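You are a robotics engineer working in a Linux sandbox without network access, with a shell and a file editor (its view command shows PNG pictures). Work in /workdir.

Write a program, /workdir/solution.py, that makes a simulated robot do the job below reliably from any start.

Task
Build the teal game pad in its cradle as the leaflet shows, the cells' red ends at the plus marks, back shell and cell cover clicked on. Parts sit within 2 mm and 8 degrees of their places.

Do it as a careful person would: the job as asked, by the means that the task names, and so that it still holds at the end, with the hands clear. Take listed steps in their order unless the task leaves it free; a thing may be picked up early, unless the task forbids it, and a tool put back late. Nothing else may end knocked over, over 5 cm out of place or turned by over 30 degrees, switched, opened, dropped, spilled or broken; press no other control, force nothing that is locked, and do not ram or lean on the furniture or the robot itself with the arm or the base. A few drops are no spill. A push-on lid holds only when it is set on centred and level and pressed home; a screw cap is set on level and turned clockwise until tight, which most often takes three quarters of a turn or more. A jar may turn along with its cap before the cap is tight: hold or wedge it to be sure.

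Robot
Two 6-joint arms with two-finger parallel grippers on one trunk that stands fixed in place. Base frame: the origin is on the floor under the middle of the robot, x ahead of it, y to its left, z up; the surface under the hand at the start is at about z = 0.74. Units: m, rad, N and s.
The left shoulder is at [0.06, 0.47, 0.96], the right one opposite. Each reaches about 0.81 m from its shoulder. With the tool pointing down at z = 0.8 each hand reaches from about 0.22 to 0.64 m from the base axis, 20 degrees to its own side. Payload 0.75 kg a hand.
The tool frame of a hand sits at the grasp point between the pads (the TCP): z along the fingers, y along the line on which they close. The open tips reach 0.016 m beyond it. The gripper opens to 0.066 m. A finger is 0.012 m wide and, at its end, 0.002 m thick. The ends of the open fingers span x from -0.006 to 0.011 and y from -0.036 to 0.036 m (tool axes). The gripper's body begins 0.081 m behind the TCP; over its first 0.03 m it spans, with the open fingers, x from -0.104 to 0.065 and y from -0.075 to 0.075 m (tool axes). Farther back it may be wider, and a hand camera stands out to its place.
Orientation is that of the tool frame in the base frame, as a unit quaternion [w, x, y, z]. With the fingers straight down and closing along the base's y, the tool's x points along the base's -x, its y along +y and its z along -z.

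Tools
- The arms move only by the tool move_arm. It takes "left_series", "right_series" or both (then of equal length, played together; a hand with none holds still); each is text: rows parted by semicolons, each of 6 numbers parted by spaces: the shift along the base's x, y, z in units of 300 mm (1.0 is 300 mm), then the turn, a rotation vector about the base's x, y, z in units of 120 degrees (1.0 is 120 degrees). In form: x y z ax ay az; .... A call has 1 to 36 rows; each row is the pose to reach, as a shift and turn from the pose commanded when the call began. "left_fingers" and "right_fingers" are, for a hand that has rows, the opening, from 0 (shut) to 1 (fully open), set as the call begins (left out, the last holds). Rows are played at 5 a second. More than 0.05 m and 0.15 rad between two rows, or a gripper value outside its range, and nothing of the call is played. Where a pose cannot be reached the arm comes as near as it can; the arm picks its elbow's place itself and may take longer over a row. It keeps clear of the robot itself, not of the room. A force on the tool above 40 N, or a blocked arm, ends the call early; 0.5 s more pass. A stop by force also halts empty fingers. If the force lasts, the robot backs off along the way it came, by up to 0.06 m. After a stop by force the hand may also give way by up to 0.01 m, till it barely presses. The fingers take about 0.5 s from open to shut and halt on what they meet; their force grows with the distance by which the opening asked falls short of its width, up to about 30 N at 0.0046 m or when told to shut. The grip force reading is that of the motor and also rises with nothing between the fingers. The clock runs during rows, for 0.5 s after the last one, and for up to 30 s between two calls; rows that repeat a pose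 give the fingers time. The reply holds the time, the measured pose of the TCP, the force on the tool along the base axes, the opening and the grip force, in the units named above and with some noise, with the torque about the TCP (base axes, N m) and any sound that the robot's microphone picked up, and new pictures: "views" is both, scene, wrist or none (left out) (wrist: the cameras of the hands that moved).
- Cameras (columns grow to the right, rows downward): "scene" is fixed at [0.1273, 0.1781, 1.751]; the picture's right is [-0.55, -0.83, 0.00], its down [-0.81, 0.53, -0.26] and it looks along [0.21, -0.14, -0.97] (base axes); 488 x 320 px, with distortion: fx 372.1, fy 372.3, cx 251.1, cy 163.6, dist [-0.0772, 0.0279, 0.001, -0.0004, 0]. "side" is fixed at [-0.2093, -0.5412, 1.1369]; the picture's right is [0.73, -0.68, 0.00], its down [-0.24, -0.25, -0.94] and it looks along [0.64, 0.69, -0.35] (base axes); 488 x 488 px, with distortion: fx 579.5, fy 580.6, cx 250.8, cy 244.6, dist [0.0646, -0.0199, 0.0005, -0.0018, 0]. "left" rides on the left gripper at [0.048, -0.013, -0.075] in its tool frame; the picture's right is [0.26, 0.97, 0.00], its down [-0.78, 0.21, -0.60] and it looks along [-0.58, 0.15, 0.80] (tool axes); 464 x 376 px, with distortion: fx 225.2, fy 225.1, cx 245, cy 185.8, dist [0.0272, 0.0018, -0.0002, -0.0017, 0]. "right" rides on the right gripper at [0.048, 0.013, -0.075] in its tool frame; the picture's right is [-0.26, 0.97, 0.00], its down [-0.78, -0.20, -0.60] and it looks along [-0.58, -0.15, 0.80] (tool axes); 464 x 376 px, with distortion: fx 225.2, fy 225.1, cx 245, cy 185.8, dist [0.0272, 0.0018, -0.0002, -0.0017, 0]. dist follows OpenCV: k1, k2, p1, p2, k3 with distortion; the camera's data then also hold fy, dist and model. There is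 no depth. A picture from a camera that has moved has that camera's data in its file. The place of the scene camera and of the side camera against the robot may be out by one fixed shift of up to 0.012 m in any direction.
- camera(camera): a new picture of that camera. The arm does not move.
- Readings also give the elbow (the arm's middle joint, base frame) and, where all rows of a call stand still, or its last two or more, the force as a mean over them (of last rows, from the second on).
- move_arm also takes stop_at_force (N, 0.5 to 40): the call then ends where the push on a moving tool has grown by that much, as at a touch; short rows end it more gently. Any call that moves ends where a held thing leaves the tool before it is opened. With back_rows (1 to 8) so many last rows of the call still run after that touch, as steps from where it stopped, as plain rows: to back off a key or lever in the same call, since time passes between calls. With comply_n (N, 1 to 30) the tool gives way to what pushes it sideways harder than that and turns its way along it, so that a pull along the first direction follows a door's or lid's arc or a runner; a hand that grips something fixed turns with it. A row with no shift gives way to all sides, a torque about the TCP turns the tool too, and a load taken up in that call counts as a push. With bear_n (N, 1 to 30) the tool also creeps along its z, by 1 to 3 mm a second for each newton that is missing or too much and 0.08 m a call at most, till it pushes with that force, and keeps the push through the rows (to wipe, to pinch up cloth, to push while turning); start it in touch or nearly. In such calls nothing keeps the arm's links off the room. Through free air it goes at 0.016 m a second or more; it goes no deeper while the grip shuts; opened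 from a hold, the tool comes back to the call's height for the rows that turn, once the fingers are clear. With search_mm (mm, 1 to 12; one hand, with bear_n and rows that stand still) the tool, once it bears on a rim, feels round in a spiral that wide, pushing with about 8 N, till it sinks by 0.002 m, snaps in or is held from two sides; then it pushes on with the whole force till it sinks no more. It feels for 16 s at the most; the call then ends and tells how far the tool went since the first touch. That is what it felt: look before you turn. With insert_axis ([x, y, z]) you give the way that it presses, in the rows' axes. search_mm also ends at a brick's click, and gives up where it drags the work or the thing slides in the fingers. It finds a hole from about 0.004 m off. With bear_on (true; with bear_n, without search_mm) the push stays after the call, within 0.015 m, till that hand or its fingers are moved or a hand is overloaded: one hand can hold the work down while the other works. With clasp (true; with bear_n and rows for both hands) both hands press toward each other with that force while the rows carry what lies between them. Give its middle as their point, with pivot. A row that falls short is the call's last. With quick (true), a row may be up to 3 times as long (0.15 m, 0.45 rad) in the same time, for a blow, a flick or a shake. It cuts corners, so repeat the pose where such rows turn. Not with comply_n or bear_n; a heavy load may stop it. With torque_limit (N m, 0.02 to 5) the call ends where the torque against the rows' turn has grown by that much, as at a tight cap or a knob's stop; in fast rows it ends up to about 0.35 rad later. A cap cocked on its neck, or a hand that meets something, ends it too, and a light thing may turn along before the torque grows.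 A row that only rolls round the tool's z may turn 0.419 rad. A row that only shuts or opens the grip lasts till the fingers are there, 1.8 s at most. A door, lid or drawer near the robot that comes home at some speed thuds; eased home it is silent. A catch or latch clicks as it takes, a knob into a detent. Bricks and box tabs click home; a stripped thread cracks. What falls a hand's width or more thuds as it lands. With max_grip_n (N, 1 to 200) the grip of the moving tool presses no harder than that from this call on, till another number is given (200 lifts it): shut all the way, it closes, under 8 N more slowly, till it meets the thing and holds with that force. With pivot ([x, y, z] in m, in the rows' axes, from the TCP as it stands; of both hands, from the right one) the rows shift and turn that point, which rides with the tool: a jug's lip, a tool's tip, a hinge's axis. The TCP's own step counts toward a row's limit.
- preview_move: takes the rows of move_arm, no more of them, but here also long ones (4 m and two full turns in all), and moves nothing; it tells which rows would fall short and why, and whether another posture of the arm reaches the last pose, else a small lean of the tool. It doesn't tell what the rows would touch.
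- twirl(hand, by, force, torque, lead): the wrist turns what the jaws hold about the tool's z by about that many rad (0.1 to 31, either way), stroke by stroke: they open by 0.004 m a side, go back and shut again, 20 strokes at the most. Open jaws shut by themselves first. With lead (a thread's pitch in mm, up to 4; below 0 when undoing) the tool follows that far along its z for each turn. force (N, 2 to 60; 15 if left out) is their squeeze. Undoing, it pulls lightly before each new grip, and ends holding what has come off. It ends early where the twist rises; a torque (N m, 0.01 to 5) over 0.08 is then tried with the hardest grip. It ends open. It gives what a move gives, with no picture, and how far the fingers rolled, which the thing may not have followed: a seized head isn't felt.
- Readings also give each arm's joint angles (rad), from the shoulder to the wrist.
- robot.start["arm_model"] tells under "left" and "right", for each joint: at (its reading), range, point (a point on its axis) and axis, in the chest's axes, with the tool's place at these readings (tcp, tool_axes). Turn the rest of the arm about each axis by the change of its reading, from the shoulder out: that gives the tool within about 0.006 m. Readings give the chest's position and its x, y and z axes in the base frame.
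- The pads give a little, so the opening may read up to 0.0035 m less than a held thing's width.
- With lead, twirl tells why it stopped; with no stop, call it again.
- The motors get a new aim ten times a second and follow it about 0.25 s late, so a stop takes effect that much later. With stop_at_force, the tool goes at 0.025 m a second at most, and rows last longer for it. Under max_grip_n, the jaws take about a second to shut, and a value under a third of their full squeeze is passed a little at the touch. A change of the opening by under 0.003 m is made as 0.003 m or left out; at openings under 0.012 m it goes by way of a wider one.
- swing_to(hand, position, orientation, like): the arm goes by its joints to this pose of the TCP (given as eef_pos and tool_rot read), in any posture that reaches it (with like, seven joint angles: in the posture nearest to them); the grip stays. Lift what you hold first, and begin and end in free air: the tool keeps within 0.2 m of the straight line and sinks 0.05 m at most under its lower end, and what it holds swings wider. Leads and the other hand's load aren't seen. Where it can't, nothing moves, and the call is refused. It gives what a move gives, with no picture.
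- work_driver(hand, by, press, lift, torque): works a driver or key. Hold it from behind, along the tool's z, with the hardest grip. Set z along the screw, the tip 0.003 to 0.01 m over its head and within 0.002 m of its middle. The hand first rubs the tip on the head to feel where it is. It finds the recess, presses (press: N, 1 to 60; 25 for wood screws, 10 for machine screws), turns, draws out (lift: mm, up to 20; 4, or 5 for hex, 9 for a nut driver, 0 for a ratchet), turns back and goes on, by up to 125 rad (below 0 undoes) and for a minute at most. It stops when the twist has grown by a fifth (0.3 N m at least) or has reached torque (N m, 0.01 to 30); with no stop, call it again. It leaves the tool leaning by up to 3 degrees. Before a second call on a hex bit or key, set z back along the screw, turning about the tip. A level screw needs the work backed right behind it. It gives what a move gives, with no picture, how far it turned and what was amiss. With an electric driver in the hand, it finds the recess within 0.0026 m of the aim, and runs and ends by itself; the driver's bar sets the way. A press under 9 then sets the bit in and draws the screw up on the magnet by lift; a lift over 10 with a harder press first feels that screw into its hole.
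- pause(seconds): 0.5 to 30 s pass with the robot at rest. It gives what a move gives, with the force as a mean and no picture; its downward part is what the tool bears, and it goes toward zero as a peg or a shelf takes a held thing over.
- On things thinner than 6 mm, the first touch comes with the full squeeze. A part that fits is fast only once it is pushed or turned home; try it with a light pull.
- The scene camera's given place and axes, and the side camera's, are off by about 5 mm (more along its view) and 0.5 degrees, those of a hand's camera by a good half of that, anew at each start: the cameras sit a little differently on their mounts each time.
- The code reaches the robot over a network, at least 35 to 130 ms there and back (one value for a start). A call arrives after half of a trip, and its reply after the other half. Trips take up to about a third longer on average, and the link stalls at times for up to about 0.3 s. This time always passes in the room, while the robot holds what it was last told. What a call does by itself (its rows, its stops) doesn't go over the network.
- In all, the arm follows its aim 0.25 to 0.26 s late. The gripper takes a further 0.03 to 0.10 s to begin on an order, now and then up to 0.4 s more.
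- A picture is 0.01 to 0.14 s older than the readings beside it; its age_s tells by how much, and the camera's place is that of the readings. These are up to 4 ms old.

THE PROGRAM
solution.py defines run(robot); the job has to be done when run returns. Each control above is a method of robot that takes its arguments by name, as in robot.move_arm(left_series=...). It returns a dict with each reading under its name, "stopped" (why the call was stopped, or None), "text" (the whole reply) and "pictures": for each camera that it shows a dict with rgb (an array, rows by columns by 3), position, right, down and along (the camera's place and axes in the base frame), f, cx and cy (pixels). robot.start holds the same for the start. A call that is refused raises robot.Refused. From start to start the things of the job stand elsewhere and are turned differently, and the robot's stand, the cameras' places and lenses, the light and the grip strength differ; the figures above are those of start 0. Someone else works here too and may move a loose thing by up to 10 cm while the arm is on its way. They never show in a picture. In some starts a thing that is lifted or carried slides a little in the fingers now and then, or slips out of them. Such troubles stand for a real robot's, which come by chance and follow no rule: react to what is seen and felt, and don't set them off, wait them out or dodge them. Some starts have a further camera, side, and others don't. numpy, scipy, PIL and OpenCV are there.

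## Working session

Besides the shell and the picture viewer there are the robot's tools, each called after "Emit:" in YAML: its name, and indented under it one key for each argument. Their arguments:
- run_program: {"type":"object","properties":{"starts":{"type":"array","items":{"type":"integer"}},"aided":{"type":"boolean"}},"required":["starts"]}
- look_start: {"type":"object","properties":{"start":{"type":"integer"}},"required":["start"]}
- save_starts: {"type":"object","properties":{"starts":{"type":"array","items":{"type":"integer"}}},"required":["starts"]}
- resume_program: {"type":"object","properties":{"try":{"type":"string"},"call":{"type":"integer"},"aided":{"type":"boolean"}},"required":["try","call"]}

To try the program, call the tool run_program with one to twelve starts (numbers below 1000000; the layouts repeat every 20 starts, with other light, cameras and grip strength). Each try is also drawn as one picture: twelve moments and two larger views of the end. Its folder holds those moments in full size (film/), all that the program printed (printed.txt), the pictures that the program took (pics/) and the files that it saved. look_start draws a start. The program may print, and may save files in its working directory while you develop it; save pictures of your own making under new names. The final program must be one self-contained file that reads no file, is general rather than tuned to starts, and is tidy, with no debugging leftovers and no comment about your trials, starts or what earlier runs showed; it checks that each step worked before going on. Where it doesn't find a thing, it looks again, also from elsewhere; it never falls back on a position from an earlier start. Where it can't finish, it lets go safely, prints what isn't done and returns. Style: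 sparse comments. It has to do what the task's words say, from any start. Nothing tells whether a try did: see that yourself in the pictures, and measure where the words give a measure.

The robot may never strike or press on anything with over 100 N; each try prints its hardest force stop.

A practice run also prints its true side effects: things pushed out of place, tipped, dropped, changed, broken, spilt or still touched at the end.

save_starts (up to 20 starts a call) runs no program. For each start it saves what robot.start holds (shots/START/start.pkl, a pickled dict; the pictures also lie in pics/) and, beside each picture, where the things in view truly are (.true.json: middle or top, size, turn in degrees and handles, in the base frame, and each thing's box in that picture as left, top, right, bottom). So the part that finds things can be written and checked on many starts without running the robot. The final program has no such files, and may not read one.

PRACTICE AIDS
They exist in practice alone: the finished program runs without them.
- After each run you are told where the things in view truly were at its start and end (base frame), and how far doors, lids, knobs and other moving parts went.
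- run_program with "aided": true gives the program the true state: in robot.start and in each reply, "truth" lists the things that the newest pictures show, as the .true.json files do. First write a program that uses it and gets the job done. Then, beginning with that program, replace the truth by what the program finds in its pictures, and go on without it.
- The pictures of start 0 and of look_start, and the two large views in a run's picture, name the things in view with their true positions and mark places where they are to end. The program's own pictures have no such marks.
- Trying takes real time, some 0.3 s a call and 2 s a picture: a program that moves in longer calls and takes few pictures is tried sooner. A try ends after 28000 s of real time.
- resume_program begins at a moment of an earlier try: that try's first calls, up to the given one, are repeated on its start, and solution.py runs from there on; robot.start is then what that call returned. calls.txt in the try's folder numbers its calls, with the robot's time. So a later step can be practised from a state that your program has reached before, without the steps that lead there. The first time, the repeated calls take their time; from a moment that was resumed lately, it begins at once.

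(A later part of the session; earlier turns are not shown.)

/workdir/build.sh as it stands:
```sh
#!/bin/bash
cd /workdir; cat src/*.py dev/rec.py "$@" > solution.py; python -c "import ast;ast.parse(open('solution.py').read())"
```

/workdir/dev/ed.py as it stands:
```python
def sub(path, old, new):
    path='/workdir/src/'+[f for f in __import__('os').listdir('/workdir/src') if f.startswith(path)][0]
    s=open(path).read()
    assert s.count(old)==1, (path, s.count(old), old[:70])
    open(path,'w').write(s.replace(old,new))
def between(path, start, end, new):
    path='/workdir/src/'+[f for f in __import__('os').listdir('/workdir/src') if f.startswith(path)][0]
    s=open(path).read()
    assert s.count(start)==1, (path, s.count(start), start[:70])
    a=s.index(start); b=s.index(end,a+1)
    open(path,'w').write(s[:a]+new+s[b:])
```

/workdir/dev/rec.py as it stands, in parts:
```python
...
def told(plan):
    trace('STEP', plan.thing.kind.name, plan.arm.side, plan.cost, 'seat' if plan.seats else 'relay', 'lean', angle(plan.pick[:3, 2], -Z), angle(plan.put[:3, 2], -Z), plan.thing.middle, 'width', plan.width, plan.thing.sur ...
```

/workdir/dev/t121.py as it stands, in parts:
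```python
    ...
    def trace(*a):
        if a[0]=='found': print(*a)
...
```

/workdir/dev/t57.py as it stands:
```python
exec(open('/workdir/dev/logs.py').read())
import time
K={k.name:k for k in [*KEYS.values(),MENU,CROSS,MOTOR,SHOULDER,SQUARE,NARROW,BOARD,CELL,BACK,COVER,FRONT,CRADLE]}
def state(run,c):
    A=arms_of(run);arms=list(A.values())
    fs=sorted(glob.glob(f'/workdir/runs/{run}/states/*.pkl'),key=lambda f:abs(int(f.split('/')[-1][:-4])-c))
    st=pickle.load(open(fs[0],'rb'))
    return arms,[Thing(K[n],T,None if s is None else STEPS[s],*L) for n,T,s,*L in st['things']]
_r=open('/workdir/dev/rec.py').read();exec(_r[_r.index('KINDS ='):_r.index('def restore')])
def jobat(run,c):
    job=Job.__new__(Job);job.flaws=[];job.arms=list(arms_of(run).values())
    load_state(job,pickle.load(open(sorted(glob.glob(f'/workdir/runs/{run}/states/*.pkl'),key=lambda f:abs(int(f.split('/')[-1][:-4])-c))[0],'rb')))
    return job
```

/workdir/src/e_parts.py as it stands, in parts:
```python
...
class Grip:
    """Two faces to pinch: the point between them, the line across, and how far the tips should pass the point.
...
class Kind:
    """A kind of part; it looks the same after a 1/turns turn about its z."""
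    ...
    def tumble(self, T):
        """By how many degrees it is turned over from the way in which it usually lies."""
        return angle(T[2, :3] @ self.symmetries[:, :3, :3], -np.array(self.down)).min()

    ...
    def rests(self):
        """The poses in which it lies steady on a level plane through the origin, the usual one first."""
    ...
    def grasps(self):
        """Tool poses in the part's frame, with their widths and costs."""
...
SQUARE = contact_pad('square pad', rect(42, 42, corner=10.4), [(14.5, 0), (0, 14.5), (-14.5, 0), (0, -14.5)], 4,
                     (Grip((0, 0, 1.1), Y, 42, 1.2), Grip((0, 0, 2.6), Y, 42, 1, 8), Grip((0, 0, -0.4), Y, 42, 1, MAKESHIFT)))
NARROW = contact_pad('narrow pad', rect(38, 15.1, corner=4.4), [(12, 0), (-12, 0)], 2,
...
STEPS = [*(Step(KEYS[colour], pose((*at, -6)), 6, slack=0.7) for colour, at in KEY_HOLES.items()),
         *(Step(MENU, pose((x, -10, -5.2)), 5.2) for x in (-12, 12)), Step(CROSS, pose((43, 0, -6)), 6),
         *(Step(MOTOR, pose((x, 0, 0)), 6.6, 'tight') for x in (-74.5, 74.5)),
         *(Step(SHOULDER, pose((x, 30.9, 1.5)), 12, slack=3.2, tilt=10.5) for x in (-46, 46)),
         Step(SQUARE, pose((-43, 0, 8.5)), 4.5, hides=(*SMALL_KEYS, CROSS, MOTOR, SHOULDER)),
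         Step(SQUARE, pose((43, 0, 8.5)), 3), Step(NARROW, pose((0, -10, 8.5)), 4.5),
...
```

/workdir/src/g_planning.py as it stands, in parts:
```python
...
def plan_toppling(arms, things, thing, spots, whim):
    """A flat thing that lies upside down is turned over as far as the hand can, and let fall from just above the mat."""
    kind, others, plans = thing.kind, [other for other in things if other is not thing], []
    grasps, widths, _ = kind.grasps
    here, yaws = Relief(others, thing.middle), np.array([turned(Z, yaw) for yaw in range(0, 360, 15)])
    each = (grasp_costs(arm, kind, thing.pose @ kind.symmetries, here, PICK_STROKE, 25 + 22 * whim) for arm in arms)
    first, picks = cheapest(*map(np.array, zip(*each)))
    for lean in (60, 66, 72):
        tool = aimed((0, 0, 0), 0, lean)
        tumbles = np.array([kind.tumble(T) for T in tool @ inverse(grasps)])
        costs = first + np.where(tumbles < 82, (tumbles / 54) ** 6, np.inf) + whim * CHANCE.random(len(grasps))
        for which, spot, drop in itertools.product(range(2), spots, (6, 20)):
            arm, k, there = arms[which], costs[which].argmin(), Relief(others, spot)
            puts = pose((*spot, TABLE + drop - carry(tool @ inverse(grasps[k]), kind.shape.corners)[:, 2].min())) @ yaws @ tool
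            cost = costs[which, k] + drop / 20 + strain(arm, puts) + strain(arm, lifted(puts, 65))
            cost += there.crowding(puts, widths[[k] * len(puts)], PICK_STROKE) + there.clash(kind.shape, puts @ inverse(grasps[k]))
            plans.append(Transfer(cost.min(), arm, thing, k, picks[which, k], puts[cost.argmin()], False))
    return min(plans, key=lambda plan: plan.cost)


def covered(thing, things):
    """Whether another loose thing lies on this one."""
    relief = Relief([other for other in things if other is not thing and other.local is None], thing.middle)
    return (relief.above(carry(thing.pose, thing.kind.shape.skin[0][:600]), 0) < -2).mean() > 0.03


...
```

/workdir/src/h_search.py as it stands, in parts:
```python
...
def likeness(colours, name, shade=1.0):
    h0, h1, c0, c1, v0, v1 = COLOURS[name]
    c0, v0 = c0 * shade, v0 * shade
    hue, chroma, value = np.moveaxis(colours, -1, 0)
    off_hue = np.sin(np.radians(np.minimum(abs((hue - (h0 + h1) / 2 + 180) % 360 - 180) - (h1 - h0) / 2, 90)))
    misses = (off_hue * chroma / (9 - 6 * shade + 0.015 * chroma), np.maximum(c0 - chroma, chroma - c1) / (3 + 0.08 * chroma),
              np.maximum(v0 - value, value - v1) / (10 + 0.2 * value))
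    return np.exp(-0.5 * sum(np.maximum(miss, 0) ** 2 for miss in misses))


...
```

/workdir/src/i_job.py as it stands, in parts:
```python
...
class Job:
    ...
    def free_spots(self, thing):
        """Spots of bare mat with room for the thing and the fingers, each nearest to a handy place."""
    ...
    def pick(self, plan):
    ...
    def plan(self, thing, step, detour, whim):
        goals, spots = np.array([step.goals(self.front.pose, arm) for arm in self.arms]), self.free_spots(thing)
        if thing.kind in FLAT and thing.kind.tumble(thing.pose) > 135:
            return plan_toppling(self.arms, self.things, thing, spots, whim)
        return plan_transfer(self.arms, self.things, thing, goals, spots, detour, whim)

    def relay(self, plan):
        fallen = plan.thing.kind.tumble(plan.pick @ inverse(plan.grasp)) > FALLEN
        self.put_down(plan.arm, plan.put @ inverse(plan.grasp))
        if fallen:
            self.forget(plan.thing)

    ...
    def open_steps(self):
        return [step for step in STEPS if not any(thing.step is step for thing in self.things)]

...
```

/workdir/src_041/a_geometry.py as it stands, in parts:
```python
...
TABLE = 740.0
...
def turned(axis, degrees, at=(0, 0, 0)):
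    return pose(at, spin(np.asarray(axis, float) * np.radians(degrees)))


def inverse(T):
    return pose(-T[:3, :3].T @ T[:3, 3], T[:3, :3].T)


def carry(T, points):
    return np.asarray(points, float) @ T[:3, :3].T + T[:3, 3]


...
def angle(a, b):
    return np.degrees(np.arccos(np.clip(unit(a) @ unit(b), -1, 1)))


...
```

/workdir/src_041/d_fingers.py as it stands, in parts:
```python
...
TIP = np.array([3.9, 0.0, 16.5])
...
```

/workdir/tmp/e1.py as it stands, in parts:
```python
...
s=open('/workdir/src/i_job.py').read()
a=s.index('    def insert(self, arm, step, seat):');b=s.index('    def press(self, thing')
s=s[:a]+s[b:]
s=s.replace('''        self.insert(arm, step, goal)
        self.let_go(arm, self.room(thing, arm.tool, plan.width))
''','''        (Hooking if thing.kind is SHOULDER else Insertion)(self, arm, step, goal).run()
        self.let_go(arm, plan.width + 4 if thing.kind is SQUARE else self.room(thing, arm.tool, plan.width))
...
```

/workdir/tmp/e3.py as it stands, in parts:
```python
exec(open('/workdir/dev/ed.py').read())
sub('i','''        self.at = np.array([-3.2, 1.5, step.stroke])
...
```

```bash
cd /workdir; python - <<'E'
exec(open('dev/ed.py').read())
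sub('g', "for T in tool @ inverse(grasps)])", "for T in tool @ np.linalg.inv(grasps)])")
E
cat > dev/t125.py <<'E'
exec(open('/workdir/dev/t57.py').read())
import resource
job=jobat('041_start701',47)
for name in ('square pad','narrow pad','cover','cross key'):
    kind=K[name];step=next(s for s in STEPS if s.kind is kind);th=next(t for t in job.things if t.kind is kind);keep=th.pose
    print(name,[round(kind.tumble(r)) for r in kind.rests],len(kind.grasps[0]))
    for at,yaw in ((tuple(job.free_spots(th)[0]),20),(tuple(job.free_spots(th)[3]),50),(tuple(job.free_spots(th)[2]),75)):
        th.pose=turned(Z,yaw,(*at,TABLE))@kind.rests[-1]
        t0=time.time()
        for whim in (0,1):
            p=job.plan(th,step,3,whim)
            if np.isfinite(p.cost): break
        new=p.put@inverse(p.grasp)
        print('  ',at,yaw,'tumble %.0f'%kind.tumble(th.pose),'whim',whim,'cost %.1f'%p.cost,p.arm.side,'lean %.0f %.0f'%(angle(p.pick[:3,2],-Z),angle(p.put[:3,2],-Z)),'w',p.width,'-> %.0f'%kind.tumble(new),carry(p.grasp,TIP),'low %.1f'%(carry(new,kind.shape.corners)[:,2].min()-TABLE),'%.0fs'%(time.time()-t0),resource.getrusage(0).ru_maxrss//1024,'MB')
    th.pose=keep
E
python dev/t125.py; cat tmp/m0.txt tmp/m1.txt | grep -v next
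```

```text
square pad [0, 180] 1440
   (np.float64(326.0), np.float64(34.0)) 20 tumble 180 whim 0 cost 13.4 right lean 36 72 w 42 -> 72 [ 0.06  0.   -0.32] low 20.0 2s 156 MB
   (np.float64(456.0), np.float64(248.0)) 50 tumble 180 whim 0 cost 12.3 left lean 36 72 w 42 -> 72 [ 0.06  0.   -0.32] low 20.0 2s 156 MB
   (np.float64(350.0), np.float64(-162.0)) 75 tumble 180 whim 0 cost 12.3 right lean 36 72 w 42 -> 72 [ 0.06  0.   -0.32] low 20.0 2s 179 MB
narrow pad [0, 90, 180] 1440
   (np.float64(318.0), np.float64(22.0)) 20 tumble 180 whim 0 cost 16.4 left lean 30 72 w 15.1 -> 78 [ 0.05  0.   -0.31] low 20.0 1s 179 MB
   (np.float64(452.0), np.float64(256.0)) 50 tumble 180 whim 0 cost 13.2 left lean 36 72 w 15.1 -> 72 [ 0.06  0.   -0.32] low 20.0 1s 179 MB
   (np.float64(350.0), np.float64(-154.0)) 75 tumble 180 whim 0 cost 12.4 right lean 36 72 w 15.1 -> 72 [ 0.06  0.   -0.32] low 20.0 1s 179 MB
cover [0, 180] 1920
   (np.float64(338.0), np.float64(92.0)) 20 tumble 180 whim 0 cost 9.9 left lean 36 72 w 49 -> 72 [0.06 0.   4.48] low 20.0 1s 179 MB
   (np.float64(338.0), np.float64(118.0)) 50 tumble 180 whim 0 cost 9.8 left lean 36 72 w 49 -> 72 [0.06 0.   4.48] low 20.0 2s 179 MB
   (np.float64(352.0), np.float64(-172.0)) 75 tumble 180 whim 0 cost 10.4 right lean 36 72 w 49 -> 72 [0.06 0.   4.48] low 20.0 2s 179 MB
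cross key [0, 180] 1426
   (np.float64(322.0), np.float64(30.0)) 20 tumble 180 whim 0 cost 12.7 left lean 36 72 w 25.6 -> 72 [ 0.08  0.14 13.23] low 20.0 1s 179 MB
   (np.float64(456.0), np.float64(252.0)) 50 tumble 180 whim 0 cost 13.7 left lean 36 66 w 27.2 -> 78 [0.18 0.   2.24] low 20.0 1s 179 MB
   (np.float64(350.0), np.float64(-158.0)) 75 tumble 180 whim 0 cost 13.4 right lean 36 66 w 27.2 -> 78 [0.18 0.   2.24] low 20.0 1s 179 MB
```

```bash
cd /workdir; cat dev/t57.py; cat > dev/t126.py <<'E'
exec(open('/workdir/dev/t57.py').read())
import re
for run in ('030_start76','030_start78','030_start79','029_start94','029_start68','028_start93','028_start67'):
    for l in open(f'/workdir/runs/{run}/trace.txt',errors='ignore'):
        if 'STEP square' in l:
            call=int(l.split(']')[0][1:])
            try: job=jobat(run,call)
            except Exception as e: continue
            step=job.open_steps()[0]
            if step.kind is not SQUARE: continue
            t0=time.time()
            p=min((job.plan(t,step,3,0) for t in job.things if t.kind is SQUARE and not t.step),key=lambda p:p.cost)
            print(run,call,' '.join(l.split()[4:10]),'| new',p.arm.side,'%.1f'%p.cost,'seat' if p.seats else 'relay','lean %.0f %.0f'%(angle(p.pick[:3,2],-Z),angle(p.put[:3,2],-Z)),carry(p.grasp,TIP),'%.0fs'%(time.time()-t0),flush=True)
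E
python dev/t126.py; cat tmp/m0.txt tmp/m1.txt | grep -v next
```

```text
exec(open('/workdir/dev/logs.py').read())
import time
K={k.name:k for k in [*KEYS.values(),MENU,CROSS,MOTOR,SHOULDER,SQUARE,NARROW,BOARD,CELL,BACK,COVER,FRONT,CRADLE]}
def state(run,c):
    A=arms_of(run);arms=list(A.values())
    fs=sorted(glob.glob(f'/workdir/runs/{run}/states/*.pkl'),key=lambda f:abs(int(f.split('/')[-1][:-4])-c))
    st=pickle.load(open(fs[0],'rb'))
    return arms,[Thing(K[n],T,None if s is None else STEPS[s],*L) for n,T,s,*L in st['things']]
_r=open('/workdir/dev/rec.py').read();exec(_r[_r.index('KINDS ='):_r.index('def restore')])
def jobat(run,c):
    job=Job.__new__(Job);job.flaws=[];job.arms=list(arms_of(run).values())
    load_state(job,pickle.load(open(sorted(glob.glob(f'/workdir/runs/{run}/states/*.pkl'),key=lambda f:abs(int(f.split('/')[-1][:-4])-c))[0],'rb')))
    return job
030_start76 425 left 4.07 seat lean 0.11 0.18 | new left 7.4 seat lean 0 0 [ 0.   0.  -0.1] 1s
030_start76 442 left 12.08 seat lean 18.0 18.07 | new left 16.0 seat lean 12 12 [-0.02  0.    0.98] 0s
030_start78 389 left 6.61 seat lean 5.84 6.02 | new left 9.3 seat lean 6 6 [-0.09  0.    0.26] 1s
030_start78 406 left 10.72 relay lean 0.22 0.0 | new left 17.1 relay lean 0 0 [0.   0.   0.62] 5s
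030_start78 423 right 6.78 seat lean 6.0 6.03 | new right 12.8 seat lean 6 6 [-0.07  0.    1.9 ] 0s
030_start79 375 left 12.49 seat lean 17.66 18.14 | new left 17.6 seat lean 18 18 [-0.31  0.    1.65] 7s
030_start79 432 left 19.47 relay lean 29.97 30.0 | new left 22.5 relay lean 30 30 [-0.05  0.    2.51] 4s
030_start79 447 right 4.41 seat lean 0.0 0.24 | new right 8.2 seat lean 0 0 [0.   0.   0.98] 0s
030_start79 465 right 5.69 seat lean 4.77 5.77 | new right 11.4 seat lean 4 0 [0.  0.  1.9] 0s
029_start94 515 left 10.22 seat lean 12.44 12.17 | new left 12.2 seat lean 12 12 [-0.02  0.    0.98] 0s
029_start94 542 left 33.82 seat lean 29.93 29.96 | new left 32.3 seat lean 30 30 [-0.05  0.    2.51] 4s
029_start94 567 right 32.89 seat lean 28.21 29.93 | new right 31.2 seat lean 28 30 [-0.05  0.    2.51] 0s
029_start68 399 left 9.32 relay lean 0.22 0.0 | new left 11.5 seat lean 12 12 [-0.02  0.    0.98] 7s
029_start68 412 right 5.38 seat lean 6.0 5.95 | new right 11.0 seat lean 0 0 [0.   0.   0.98] 3s
029_start68 430 left 7.66 relay lean 0.37 0.0 | new left 12.4 relay lean 0 0 [0.   0.   0.62] 5s
029_start68 447 right 3.73 seat lean 0.0 0.28 | new right 8.0 seat lean 0 0 [0.   0.   0.98] 0s
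028_start93 495 left 9.35 seat lean 11.91 12.19 | new left 11.4 seat lean 12 12 [-0.02  0.    0.98] 1s
028_start93 517 left 29.13 seat lean 29.52 29.95 | new left 27.7 seat lean 30 30 [-0.05  0.    2.51] 0s
028_start67 366 left 5.56 seat lean 5.52 6.39 | new left 8.5 seat lean 6 6 [-0.09  0.    0.26] 1s
028_start67 392 left 12.41 relay lean 17.98 18.0 | new left 21.3 relay lean 18 18 [-0.22  0.    1.93] 3s
028_start67 404 right 6.27 seat lean 6.0 5.82 | new right 12.3 seat lean 6 6 [0.07 0.   1.9 ] 0s
037_start82 0 19 0.695 []
037_start82 0.025 19 0.698 []
037_start83 0 19 0.711 []
037_start83 0.025 19 0.714 []
```

```bash
cd /workdir; python - <<'E'
exec(open('dev/ed.py').read())
sub('e', "Grip((0, 0, 1.1), Y, 42, 1.2), Grip((0, 0, 2.6), Y, 42, 1, 8)", "Grip((0, 0, 1.1), Y, 42, 0.8), Grip((0, 0, 2.6), Y, 42, 1, 10)")
E
cat > dev/x14.py <<'E'

NAMES = {'square pad': 'square', 'narrow pad': 'narrow', 'board': 'board', 'cell': 'pad cell', 'back shell': 'back', 'cover': 'cover', 'motor': 'motor'}
def truths(job, kind):
    word = NAMES.get(kind.name, kind.name.split()[0])
    return [([round(1000 * x) for x in t['centre']], t.get('tilt'), t.get('yaw')) for a in job.arms if a is job.busy for t in a.reply.get('truth') or [] if word in t['name'] and 'centre' in t]
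def skip_steps():
    n = int(os.getcwd().split('_start')[-1].split('_')[0]); rng = np.random.default_rng(n)
    flips = {STEPS[11 + n % 2], STEPS[13], STEPS[18]} | ({STEPS[6]} if n % 2 else set())
    seek, advance, open0 = Job.seek, Job.advance, Job.open_steps
    Job.open_steps = lambda self: open0(self) if time.time() - _T0 < 6000 else []
    def seek2(self, kind, setbacks):
        t = seek(self, kind, setbacks)
        trace('FOUND', kind.name, t.middle, 'tumble', kind.tumble(t.pose), 'truth', truths(self, kind))
        return t
    def advance2(self, step, setbacks):
        loose = [t for t in self.things if t.kind is step.kind and not t.step and t.sure and not covered(t, self.things)]
        if step not in flips or not loose: return advance(self, step, setbacks)
        flips.remove(step); kind = step.kind
        kind.tumble = lambda T: 180 - Kind.tumble(kind, T)
        try:
            plan = plan_toppling(self.arms, self.things, loose[0], self.free_spots(loose[0]), 0)
            trace('FLIP'); told(plan)
            if np.isfinite(plan.cost) and self.pick(plan): self.relay(plan)
        finally:
            del kind.tumble
    Job.seek, Job.advance = seek2, advance2
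E
sleep 420; cat tmp/m0.txt tmp/m1.txt | grep -v next
```

```text
037_start82 0 19 0.695 []
037_start82 0.025 19 0.698 []
037_start84 0 19 0.755 []
037_start84 0.025 19 0.761 []
037_start87 0 19 0.684 ['cell 0.36']
037_start87 0.025 19 0.686 ['cell 0.36']
040_start89 0 19 0.723 []
040_start89 0.025 19 0.726 []
040_start91 0 19 0.625 ['cover 0.32']
040_start91 0.025 19 0.633 ['cover 0.32']
040_start95 0 19 0.725 []
040_start95 0.025 19 0.727 []
037_start83 0 19 0.711 []
037_start83 0.025 19 0.714 []
037_start86 0 19 0.722 []
037_start86 0.025 19 0.724 []
037_start88 0 19 0.695 ['cross key 0.26']
037_start88 0.025 19 0.699 ['cross key 0.26']
040_start90 0 19 0.719 []
040_start90 0.025 19 0.723 []
040_start92 0 19 0.689 ['cross key 0.35']
040_start92 0.025 19 0.695 ['cross key 0.35']
040_start96 0 19 0.671 ['cross key 0.42']
040_start96 0.025 19 0.676 ['cross key 0.42']
042_start601 0 19 0.743 []
```

```bash
cd /workdir; sleep 200; cat tmp/m0.txt tmp/m1.txt | grep -v next | grep 042; pgrep -f t124 | wc -l
```

```text
042_start600 0 19 0.745 []
042_start600 0.025 19 0.749 []
042_start602 0 19 0.719 []
042_start602 0.025 19 0.723 []
042_start98 0 19 0.620 ['menu key 0.42']
042_start601 0 19 0.743 []
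042_start601 0.025 19 0.744 []
042_start97 0 18 0.638 ['cover 0.39', 'menu key 0.42']
042_start97 0.025 19 0.642 ['cover 0.39', 'menu key 0.45']
042_start99 0 18 0.690 []
042_start99 0.025 18 0.693 []
1
```

```bash
cd /workdir; python - <<'E'
exec(open('dev/ed.py').read())
sub('h', '''    misses = (off_hue * chroma / (9 - 6 * shade + 0.015 * chroma), np.maximum(c0 - chroma, chroma - c1) / (3 + 0.08 * chroma),
              np.maximum(v0 - value, value - v1) / (10 + 0.2 * value))''', '''    misses = (off_hue * chroma / (9 - 6 * shade + 0.025 * value - 0.01 * chroma),
              np.maximum(c0 - chroma, chroma - c1) / (3 + 0.08 * chroma), np.maximum(v0 - value, value - v1) / (10 + 0.2 * value))''')
E
sleep 30; tail -1 tmp/m0.txt; ./build.sh dev/x14.py
```

```text
042_start98 0.025 19 0.621 ['menu key 0.43']
```

Emit:
run_program:
  starts: [718,717,710,713]
  aided: true

```text
start 718: the program ran to its end; ended at 2814 s after 989 calls; force stops 0; side effects: none; picture: runs/043_start718/film.png
truly, at the start (base frame, m): orange round key middle [0.323, -0.183, 0.747], turned 65.0 degrees; purple round key middle [0.327, 0.091, 0.747], turned 42.0 degrees; white round key middle [0.477, -0.271, 0.747], turned 88.0 degrees; pink round key middle [0.554, -0.216, 0.747], turned 44.0 degrees; cross key middle [0.37, -0.108, 0.749], turned -173.0 degrees; menu key middle [0.513, -0.325, 0.747], turned -162.0 degrees; menu key middle [0.637, -0.29, 0.747], turned -15.0 degrees; shoulder key middle [0.416, -0.412, 0.747], turned -34.0 degrees; rumble motor middle [0.401, -0.054, 0.752], turned -42.0 degrees; shoulder key middle [0.481, -0.14, 0.747], turned 171.0 degrees; rumble motor middle [0.407, -0.212, 0.752], turned -86.0 degrees; square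 contact pad middle [0.502, 0.255, 0.756], turned -92.0 degrees; square contact pad middle [0.5, 0.189, 0.756], turned -92.0 degrees; narrow contact pad middle [0.497, 0.137, 0.756], turned -2.0 degrees; circuit board middle [0.411, 0.181, 0.746], turned -90.0 degrees; pad cell middle [0.362, 0.132, 0.747], turned 91.0 degrees
truly, at the end (base frame, m): orange round key middle [0.489, 0.038, 0.756], turned -144.0 degrees; purple round key middle [0.475, 0.023, 0.756], turned -97.0 degrees; white round key middle [0.46, 0.038, 0.756], turned 147.0 degrees; pink round key middle [0.475, 0.052, 0.756], turned -34.0 degrees; cross key middle [0.475, -0.048, 0.758], turned 0.0 degrees; menu key middle [0.465, 0.007, 0.757], turned 90.0 degrees; menu key middle [0.465, -0.017, 0.757], turned 90.0 degrees; shoulder key middle [0.506, 0.041, 0.764], turned -90.0 degrees; rumble motor middle [0.474, 0.069, 0.767], turned -101.0 degrees; shoulder key middle [0.506, -0.051, 0.764], turned -90.0 degrees; rumble motor middle [0.474, -0.08, 0.767], turned 79.0 degrees; square contact pad middle [0.475, 0.038, 0.766], turned -2.0 degrees; square contact pad middle [0.475, -0.048, 0.766], turned 94.0 degrees; narrow contact pad middle [0.465, -0.005, 0.766], turned 90.0 degrees; circuit board middle [0.475, -0.005, 0.774], turned -90.0 degrees; pad cell middle [0.48, -0.005, 0.779], turned -91.0 degrees
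square pad: the left arm stopped: out of reach
square pad: the square pad is not where it was
square pad: the square pad does not go in
square pad: the square pad does not sit right
narrow pad: the narrow pad cannot be reached
narrow pad: the narrow pad does not sit right
cover: the cover does not sit right
The game pad is built.
real 4167 cpu 210 sim 2812.3 MB 343

start 717: the program ran to its end; ended at 3311 s after 1237 calls; force stops 1, the hardest at 44 N; side effects: none; picture: runs/043_start717/film.png
truly, at the start (base frame, m): orange round key middle [0.477, -0.181, 0.747], turned -41.0 degrees; purple round key middle [0.531, -0.16, 0.747], turned 50.0 degrees; white round key middle [0.573, -0.078, 0.747], turned 99.0 degrees; pink round key middle [0.433, -0.233, 0.747], turned 25.0 degrees; cross key middle [0.43, -0.064, 0.749], turned -18.0 degrees; menu key middle [0.49, -0.097, 0.747], turned -141.0 degrees; menu key middle [0.441, -0.12, 0.747], turned 71.0 degrees; shoulder key middle [0.288, 0.067, 0.747], turned -51.0 degrees; rumble motor middle [0.272, -0.04, 0.752], turned -58.0 degrees; shoulder key middle [0.344, 0.009, 0.747], turned -32.0 degrees; rumble motor middle [0.32, -0.208, 0.752], turned -36.0 degrees; square contact pad middle [0.424, 0.357, 0.756], turned -84.0 degrees; square contact pad middle [0.431, 0.292, 0.756], turned -84.0 degrees; narrow contact pad middle [0.437, 0.24, 0.756], turned 6.0 degrees; circuit board middle [0.319, 0.215, 0.755], turned -54.0 degrees; pad cell middle [0.275, 0.165, 0.747], turned -127.0 degrees
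truly, at the end (base frame, m): orange round key middle [0.44, 0.137, 0.756], turned 138.0 degrees; purple round key middle [0.426, 0.123, 0.756], turned 135.0 degrees; white round key middle [0.411, 0.138, 0.756], turned -56.0 degrees; pink round key middle [0.426, 0.152, 0.756], turned 174.0 degrees; cross key middle [0.425, 0.051, 0.758], turned 90.0 degrees; menu key middle [0.415, 0.083, 0.757], turned -90.0 degrees; menu key middle [0.415, 0.106, 0.757], turned 90.0 degrees; shoulder key middle [0.457, 0.14, 0.764], turned -90.0 degrees; rumble motor middle [0.426, 0.169, 0.767], turned -89.0 degrees; shoulder key middle [0.457, 0.049, 0.764], turned -90.0 degrees; rumble motor middle [0.426, 0.02, 0.767], turned -156.0 degrees; square contact pad middle [0.425, 0.051, 0.766], turned -175.0 degrees; square contact pad middle [0.425, 0.138, 0.766], turned 90.0 degrees; narrow contact pad middle [0.415, 0.095, 0.766], turned 90.0 degrees; circuit board middle [0.425, 0.095, 0.774], turned -90.0 degrees; pad cell middle [0.413, 0.095, 0.778], turned -90.0 degrees
orange key: the orange key is not where it was
cross key: the grip on the cross key failed
cross key: no cross key is to be seen
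cell: the cell does not sit right
cover: the cover does not sit right
cover: the cover does not sit right
cover: the cover does not sit right
cover: the cover does not sit right
The game pad is built.
real 4673 cpu 281 sim 3309.4 MB 347

start 710: the program ran to its end; ended at 2438 s after 882 calls; force stops 0; side effects: none; picture: runs/043_start710/film.png
truly, at the start (base frame, m): orange round key middle [0.597, -0.234, 0.747], turned 0.0 degrees; purple round key middle [0.565, -0.097, 0.747], turned 70.0 degrees; white round key middle [0.448, -0.162, 0.747], turned -110.0 degrees; pink round key middle [0.428, -0.302, 0.747], turned -114.0 degrees; cross key middle [0.49, -0.22, 0.749], turned 105.0 degrees; menu key middle [0.486, -0.282, 0.747], turned 132.0 degrees; menu key middle [0.55, -0.182, 0.747], turned 45.0 degrees; shoulder key middle [0.491, -0.126, 0.747], turned -176.0 degrees; rumble motor middle [0.624, -0.109, 0.752], turned -151.0 degrees; shoulder key middle [0.352, 0.06, 0.747], turned 66.0 degrees; rumble motor middle [0.452, 0.046, 0.752], turned -101.0 degrees; square contact pad middle [0.585, 0.313, 0.756], turned -88.0 degrees; square contact pad middle [0.587, 0.247, 0.756], turned -88.0 degrees; narrow contact pad middle [0.589, 0.195, 0.756], turned 2.0 degrees; circuit board middle [0.693, 0.26, 0.756], turned -88.0 degrees; pad cell middle [0.403, 0.153, 0.747], turned -29.0 degrees
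truly, at the end (base frame, m): orange round key middle [0.54, 0.087, 0.756], turned -131.0 degrees; purple round key middle [0.525, 0.073, 0.756], turned -57.0 degrees; white round key middle [0.511, 0.088, 0.756], turned -12.0 degrees; pink round key middle [0.525, 0.102, 0.756], turned -40.0 degrees; cross key middle [0.525, 0.002, 0.758], turned 90.0 degrees; menu key middle [0.515, 0.056, 0.757], turned 90.0 degrees; menu key middle [0.515, 0.033, 0.757], turned 90.0 degrees; shoulder key middle [0.557, -0.001, 0.764], turned -90.0 degrees; rumble motor middle [0.525, -0.03, 0.767], turned -90.0 degrees; shoulder key middle [0.557, 0.091, 0.764], turned -90.0 degrees; rumble motor middle [0.525, 0.119, 0.767], turned -100.0 degrees; square contact pad middle [0.525, 0.002, 0.766], turned 1.0 degrees; square contact pad middle [0.525, 0.088, 0.766], turned -92.0 degrees; narrow contact pad middle [0.515, 0.045, 0.766], turned -90.0 degrees; circuit board middle [0.525, 0.045, 0.774], turned -90.0 degrees; pad cell middle [0.53, 0.045, 0.779], turned -91.0 degrees
orange key: the orange key slid in the fingers
cover: the cover does not sit right
cover: the cover slid in the fingers
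The game pad is built.
real 2655 cpu 193 sim 2436.6 MB 342

start 713: the program ran to its end; ended at 2606 s after 835 calls; force stops 0; side effects: none; picture: runs/043_start713/film.png
truly, at the start (base frame, m): orange round key middle [0.404, -0.118, 0.747], turned 122.0 degrees; purple round key middle [0.611, -0.078, 0.747], turned 178.0 degrees; white round key middle [0.348, -0.151, 0.747], turned -23.0 degrees; pink round key middle [0.615, -0.156, 0.747], turned -41.0 degrees; cross key middle [0.617, -0.285, 0.749], turned 21.0 degrees; menu key middle [0.492, -0.275, 0.747], turned -116.0 degrees; menu key middle [0.482, -0.159, 0.747], turned -131.0 degrees; shoulder key middle [0.452, -0.293, 0.747], turned 94.0 degrees; rumble motor middle [0.362, 0.012, 0.752], turned 117.0 degrees; shoulder key middle [0.402, -0.058, 0.747], turned 122.0 degrees; rumble motor middle [0.358, -0.219, 0.752], turned -117.0 degrees; square contact pad middle [0.459, 0.327, 0.756], turned -87.0 degrees; square contact pad middle [0.461, 0.261, 0.756], turned -87.0 degrees; narrow contact pad middle [0.464, 0.209, 0.756], turned 3.0 degrees; circuit board middle [0.432, -0.021, 0.755], turned -107.0 degrees; pad cell middle [0.374, 0.114, 0.747], turned -64.0 degrees
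truly, at the end (base frame, m): orange round key middle [0.539, 0.088, 0.756], turned 167.0 degrees; purple round key middle [0.524, 0.074, 0.756], turned 30.0 degrees; white round key middle [0.51, 0.088, 0.756], turned 143.0 degrees; pink round key middle [0.525, 0.103, 0.756], turned -131.0 degrees; cross key middle [0.453, -0.234, 0.749], turned -109.0 degrees; menu key middle [0.514, 0.058, 0.757], turned -90.0 degrees; menu key middle [0.514, 0.033, 0.757], turned -90.0 degrees; shoulder key middle [0.452, -0.293, 0.747], turned 94.0 degrees; rumble motor middle [0.362, 0.012, 0.752], turned 117.0 degrees; shoulder key middle [0.402, -0.058, 0.747], turned 122.0 degrees; rumble motor middle [0.358, -0.219, 0.752], turned -117.0 degrees; square contact pad middle [0.459, 0.327, 0.756], turned -87.0 degrees; square contact pad middle [0.461, 0.261, 0.756], turned -87.0 degrees; narrow contact pad middle [0.464, 0.209, 0.756], turned 3.0 degrees; circuit board middle [0.383, -0.11, 0.746], turned 155.0 degrees; pad cell middle [0.374, 0.114, 0.747], turned -64.0 degrees
cross key: no cross key is to be seen
cross key: no cross key is to be seen
cross key: no cross key is to be seen
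cross key: no cross key is to be seen
cross key: the grip on the cross key failed
cross key: no cross key is to be seen
cross key: no cross key is to be seen
cross key: the grip on the cross key failed
Not done: cross key, motor, motor, shoulder key, shoulder key, square pad, square pad, narrow pad, board, cell, cell, back shell, cover
real 1740 cpu 354 sim 2604.2 MB 348
```

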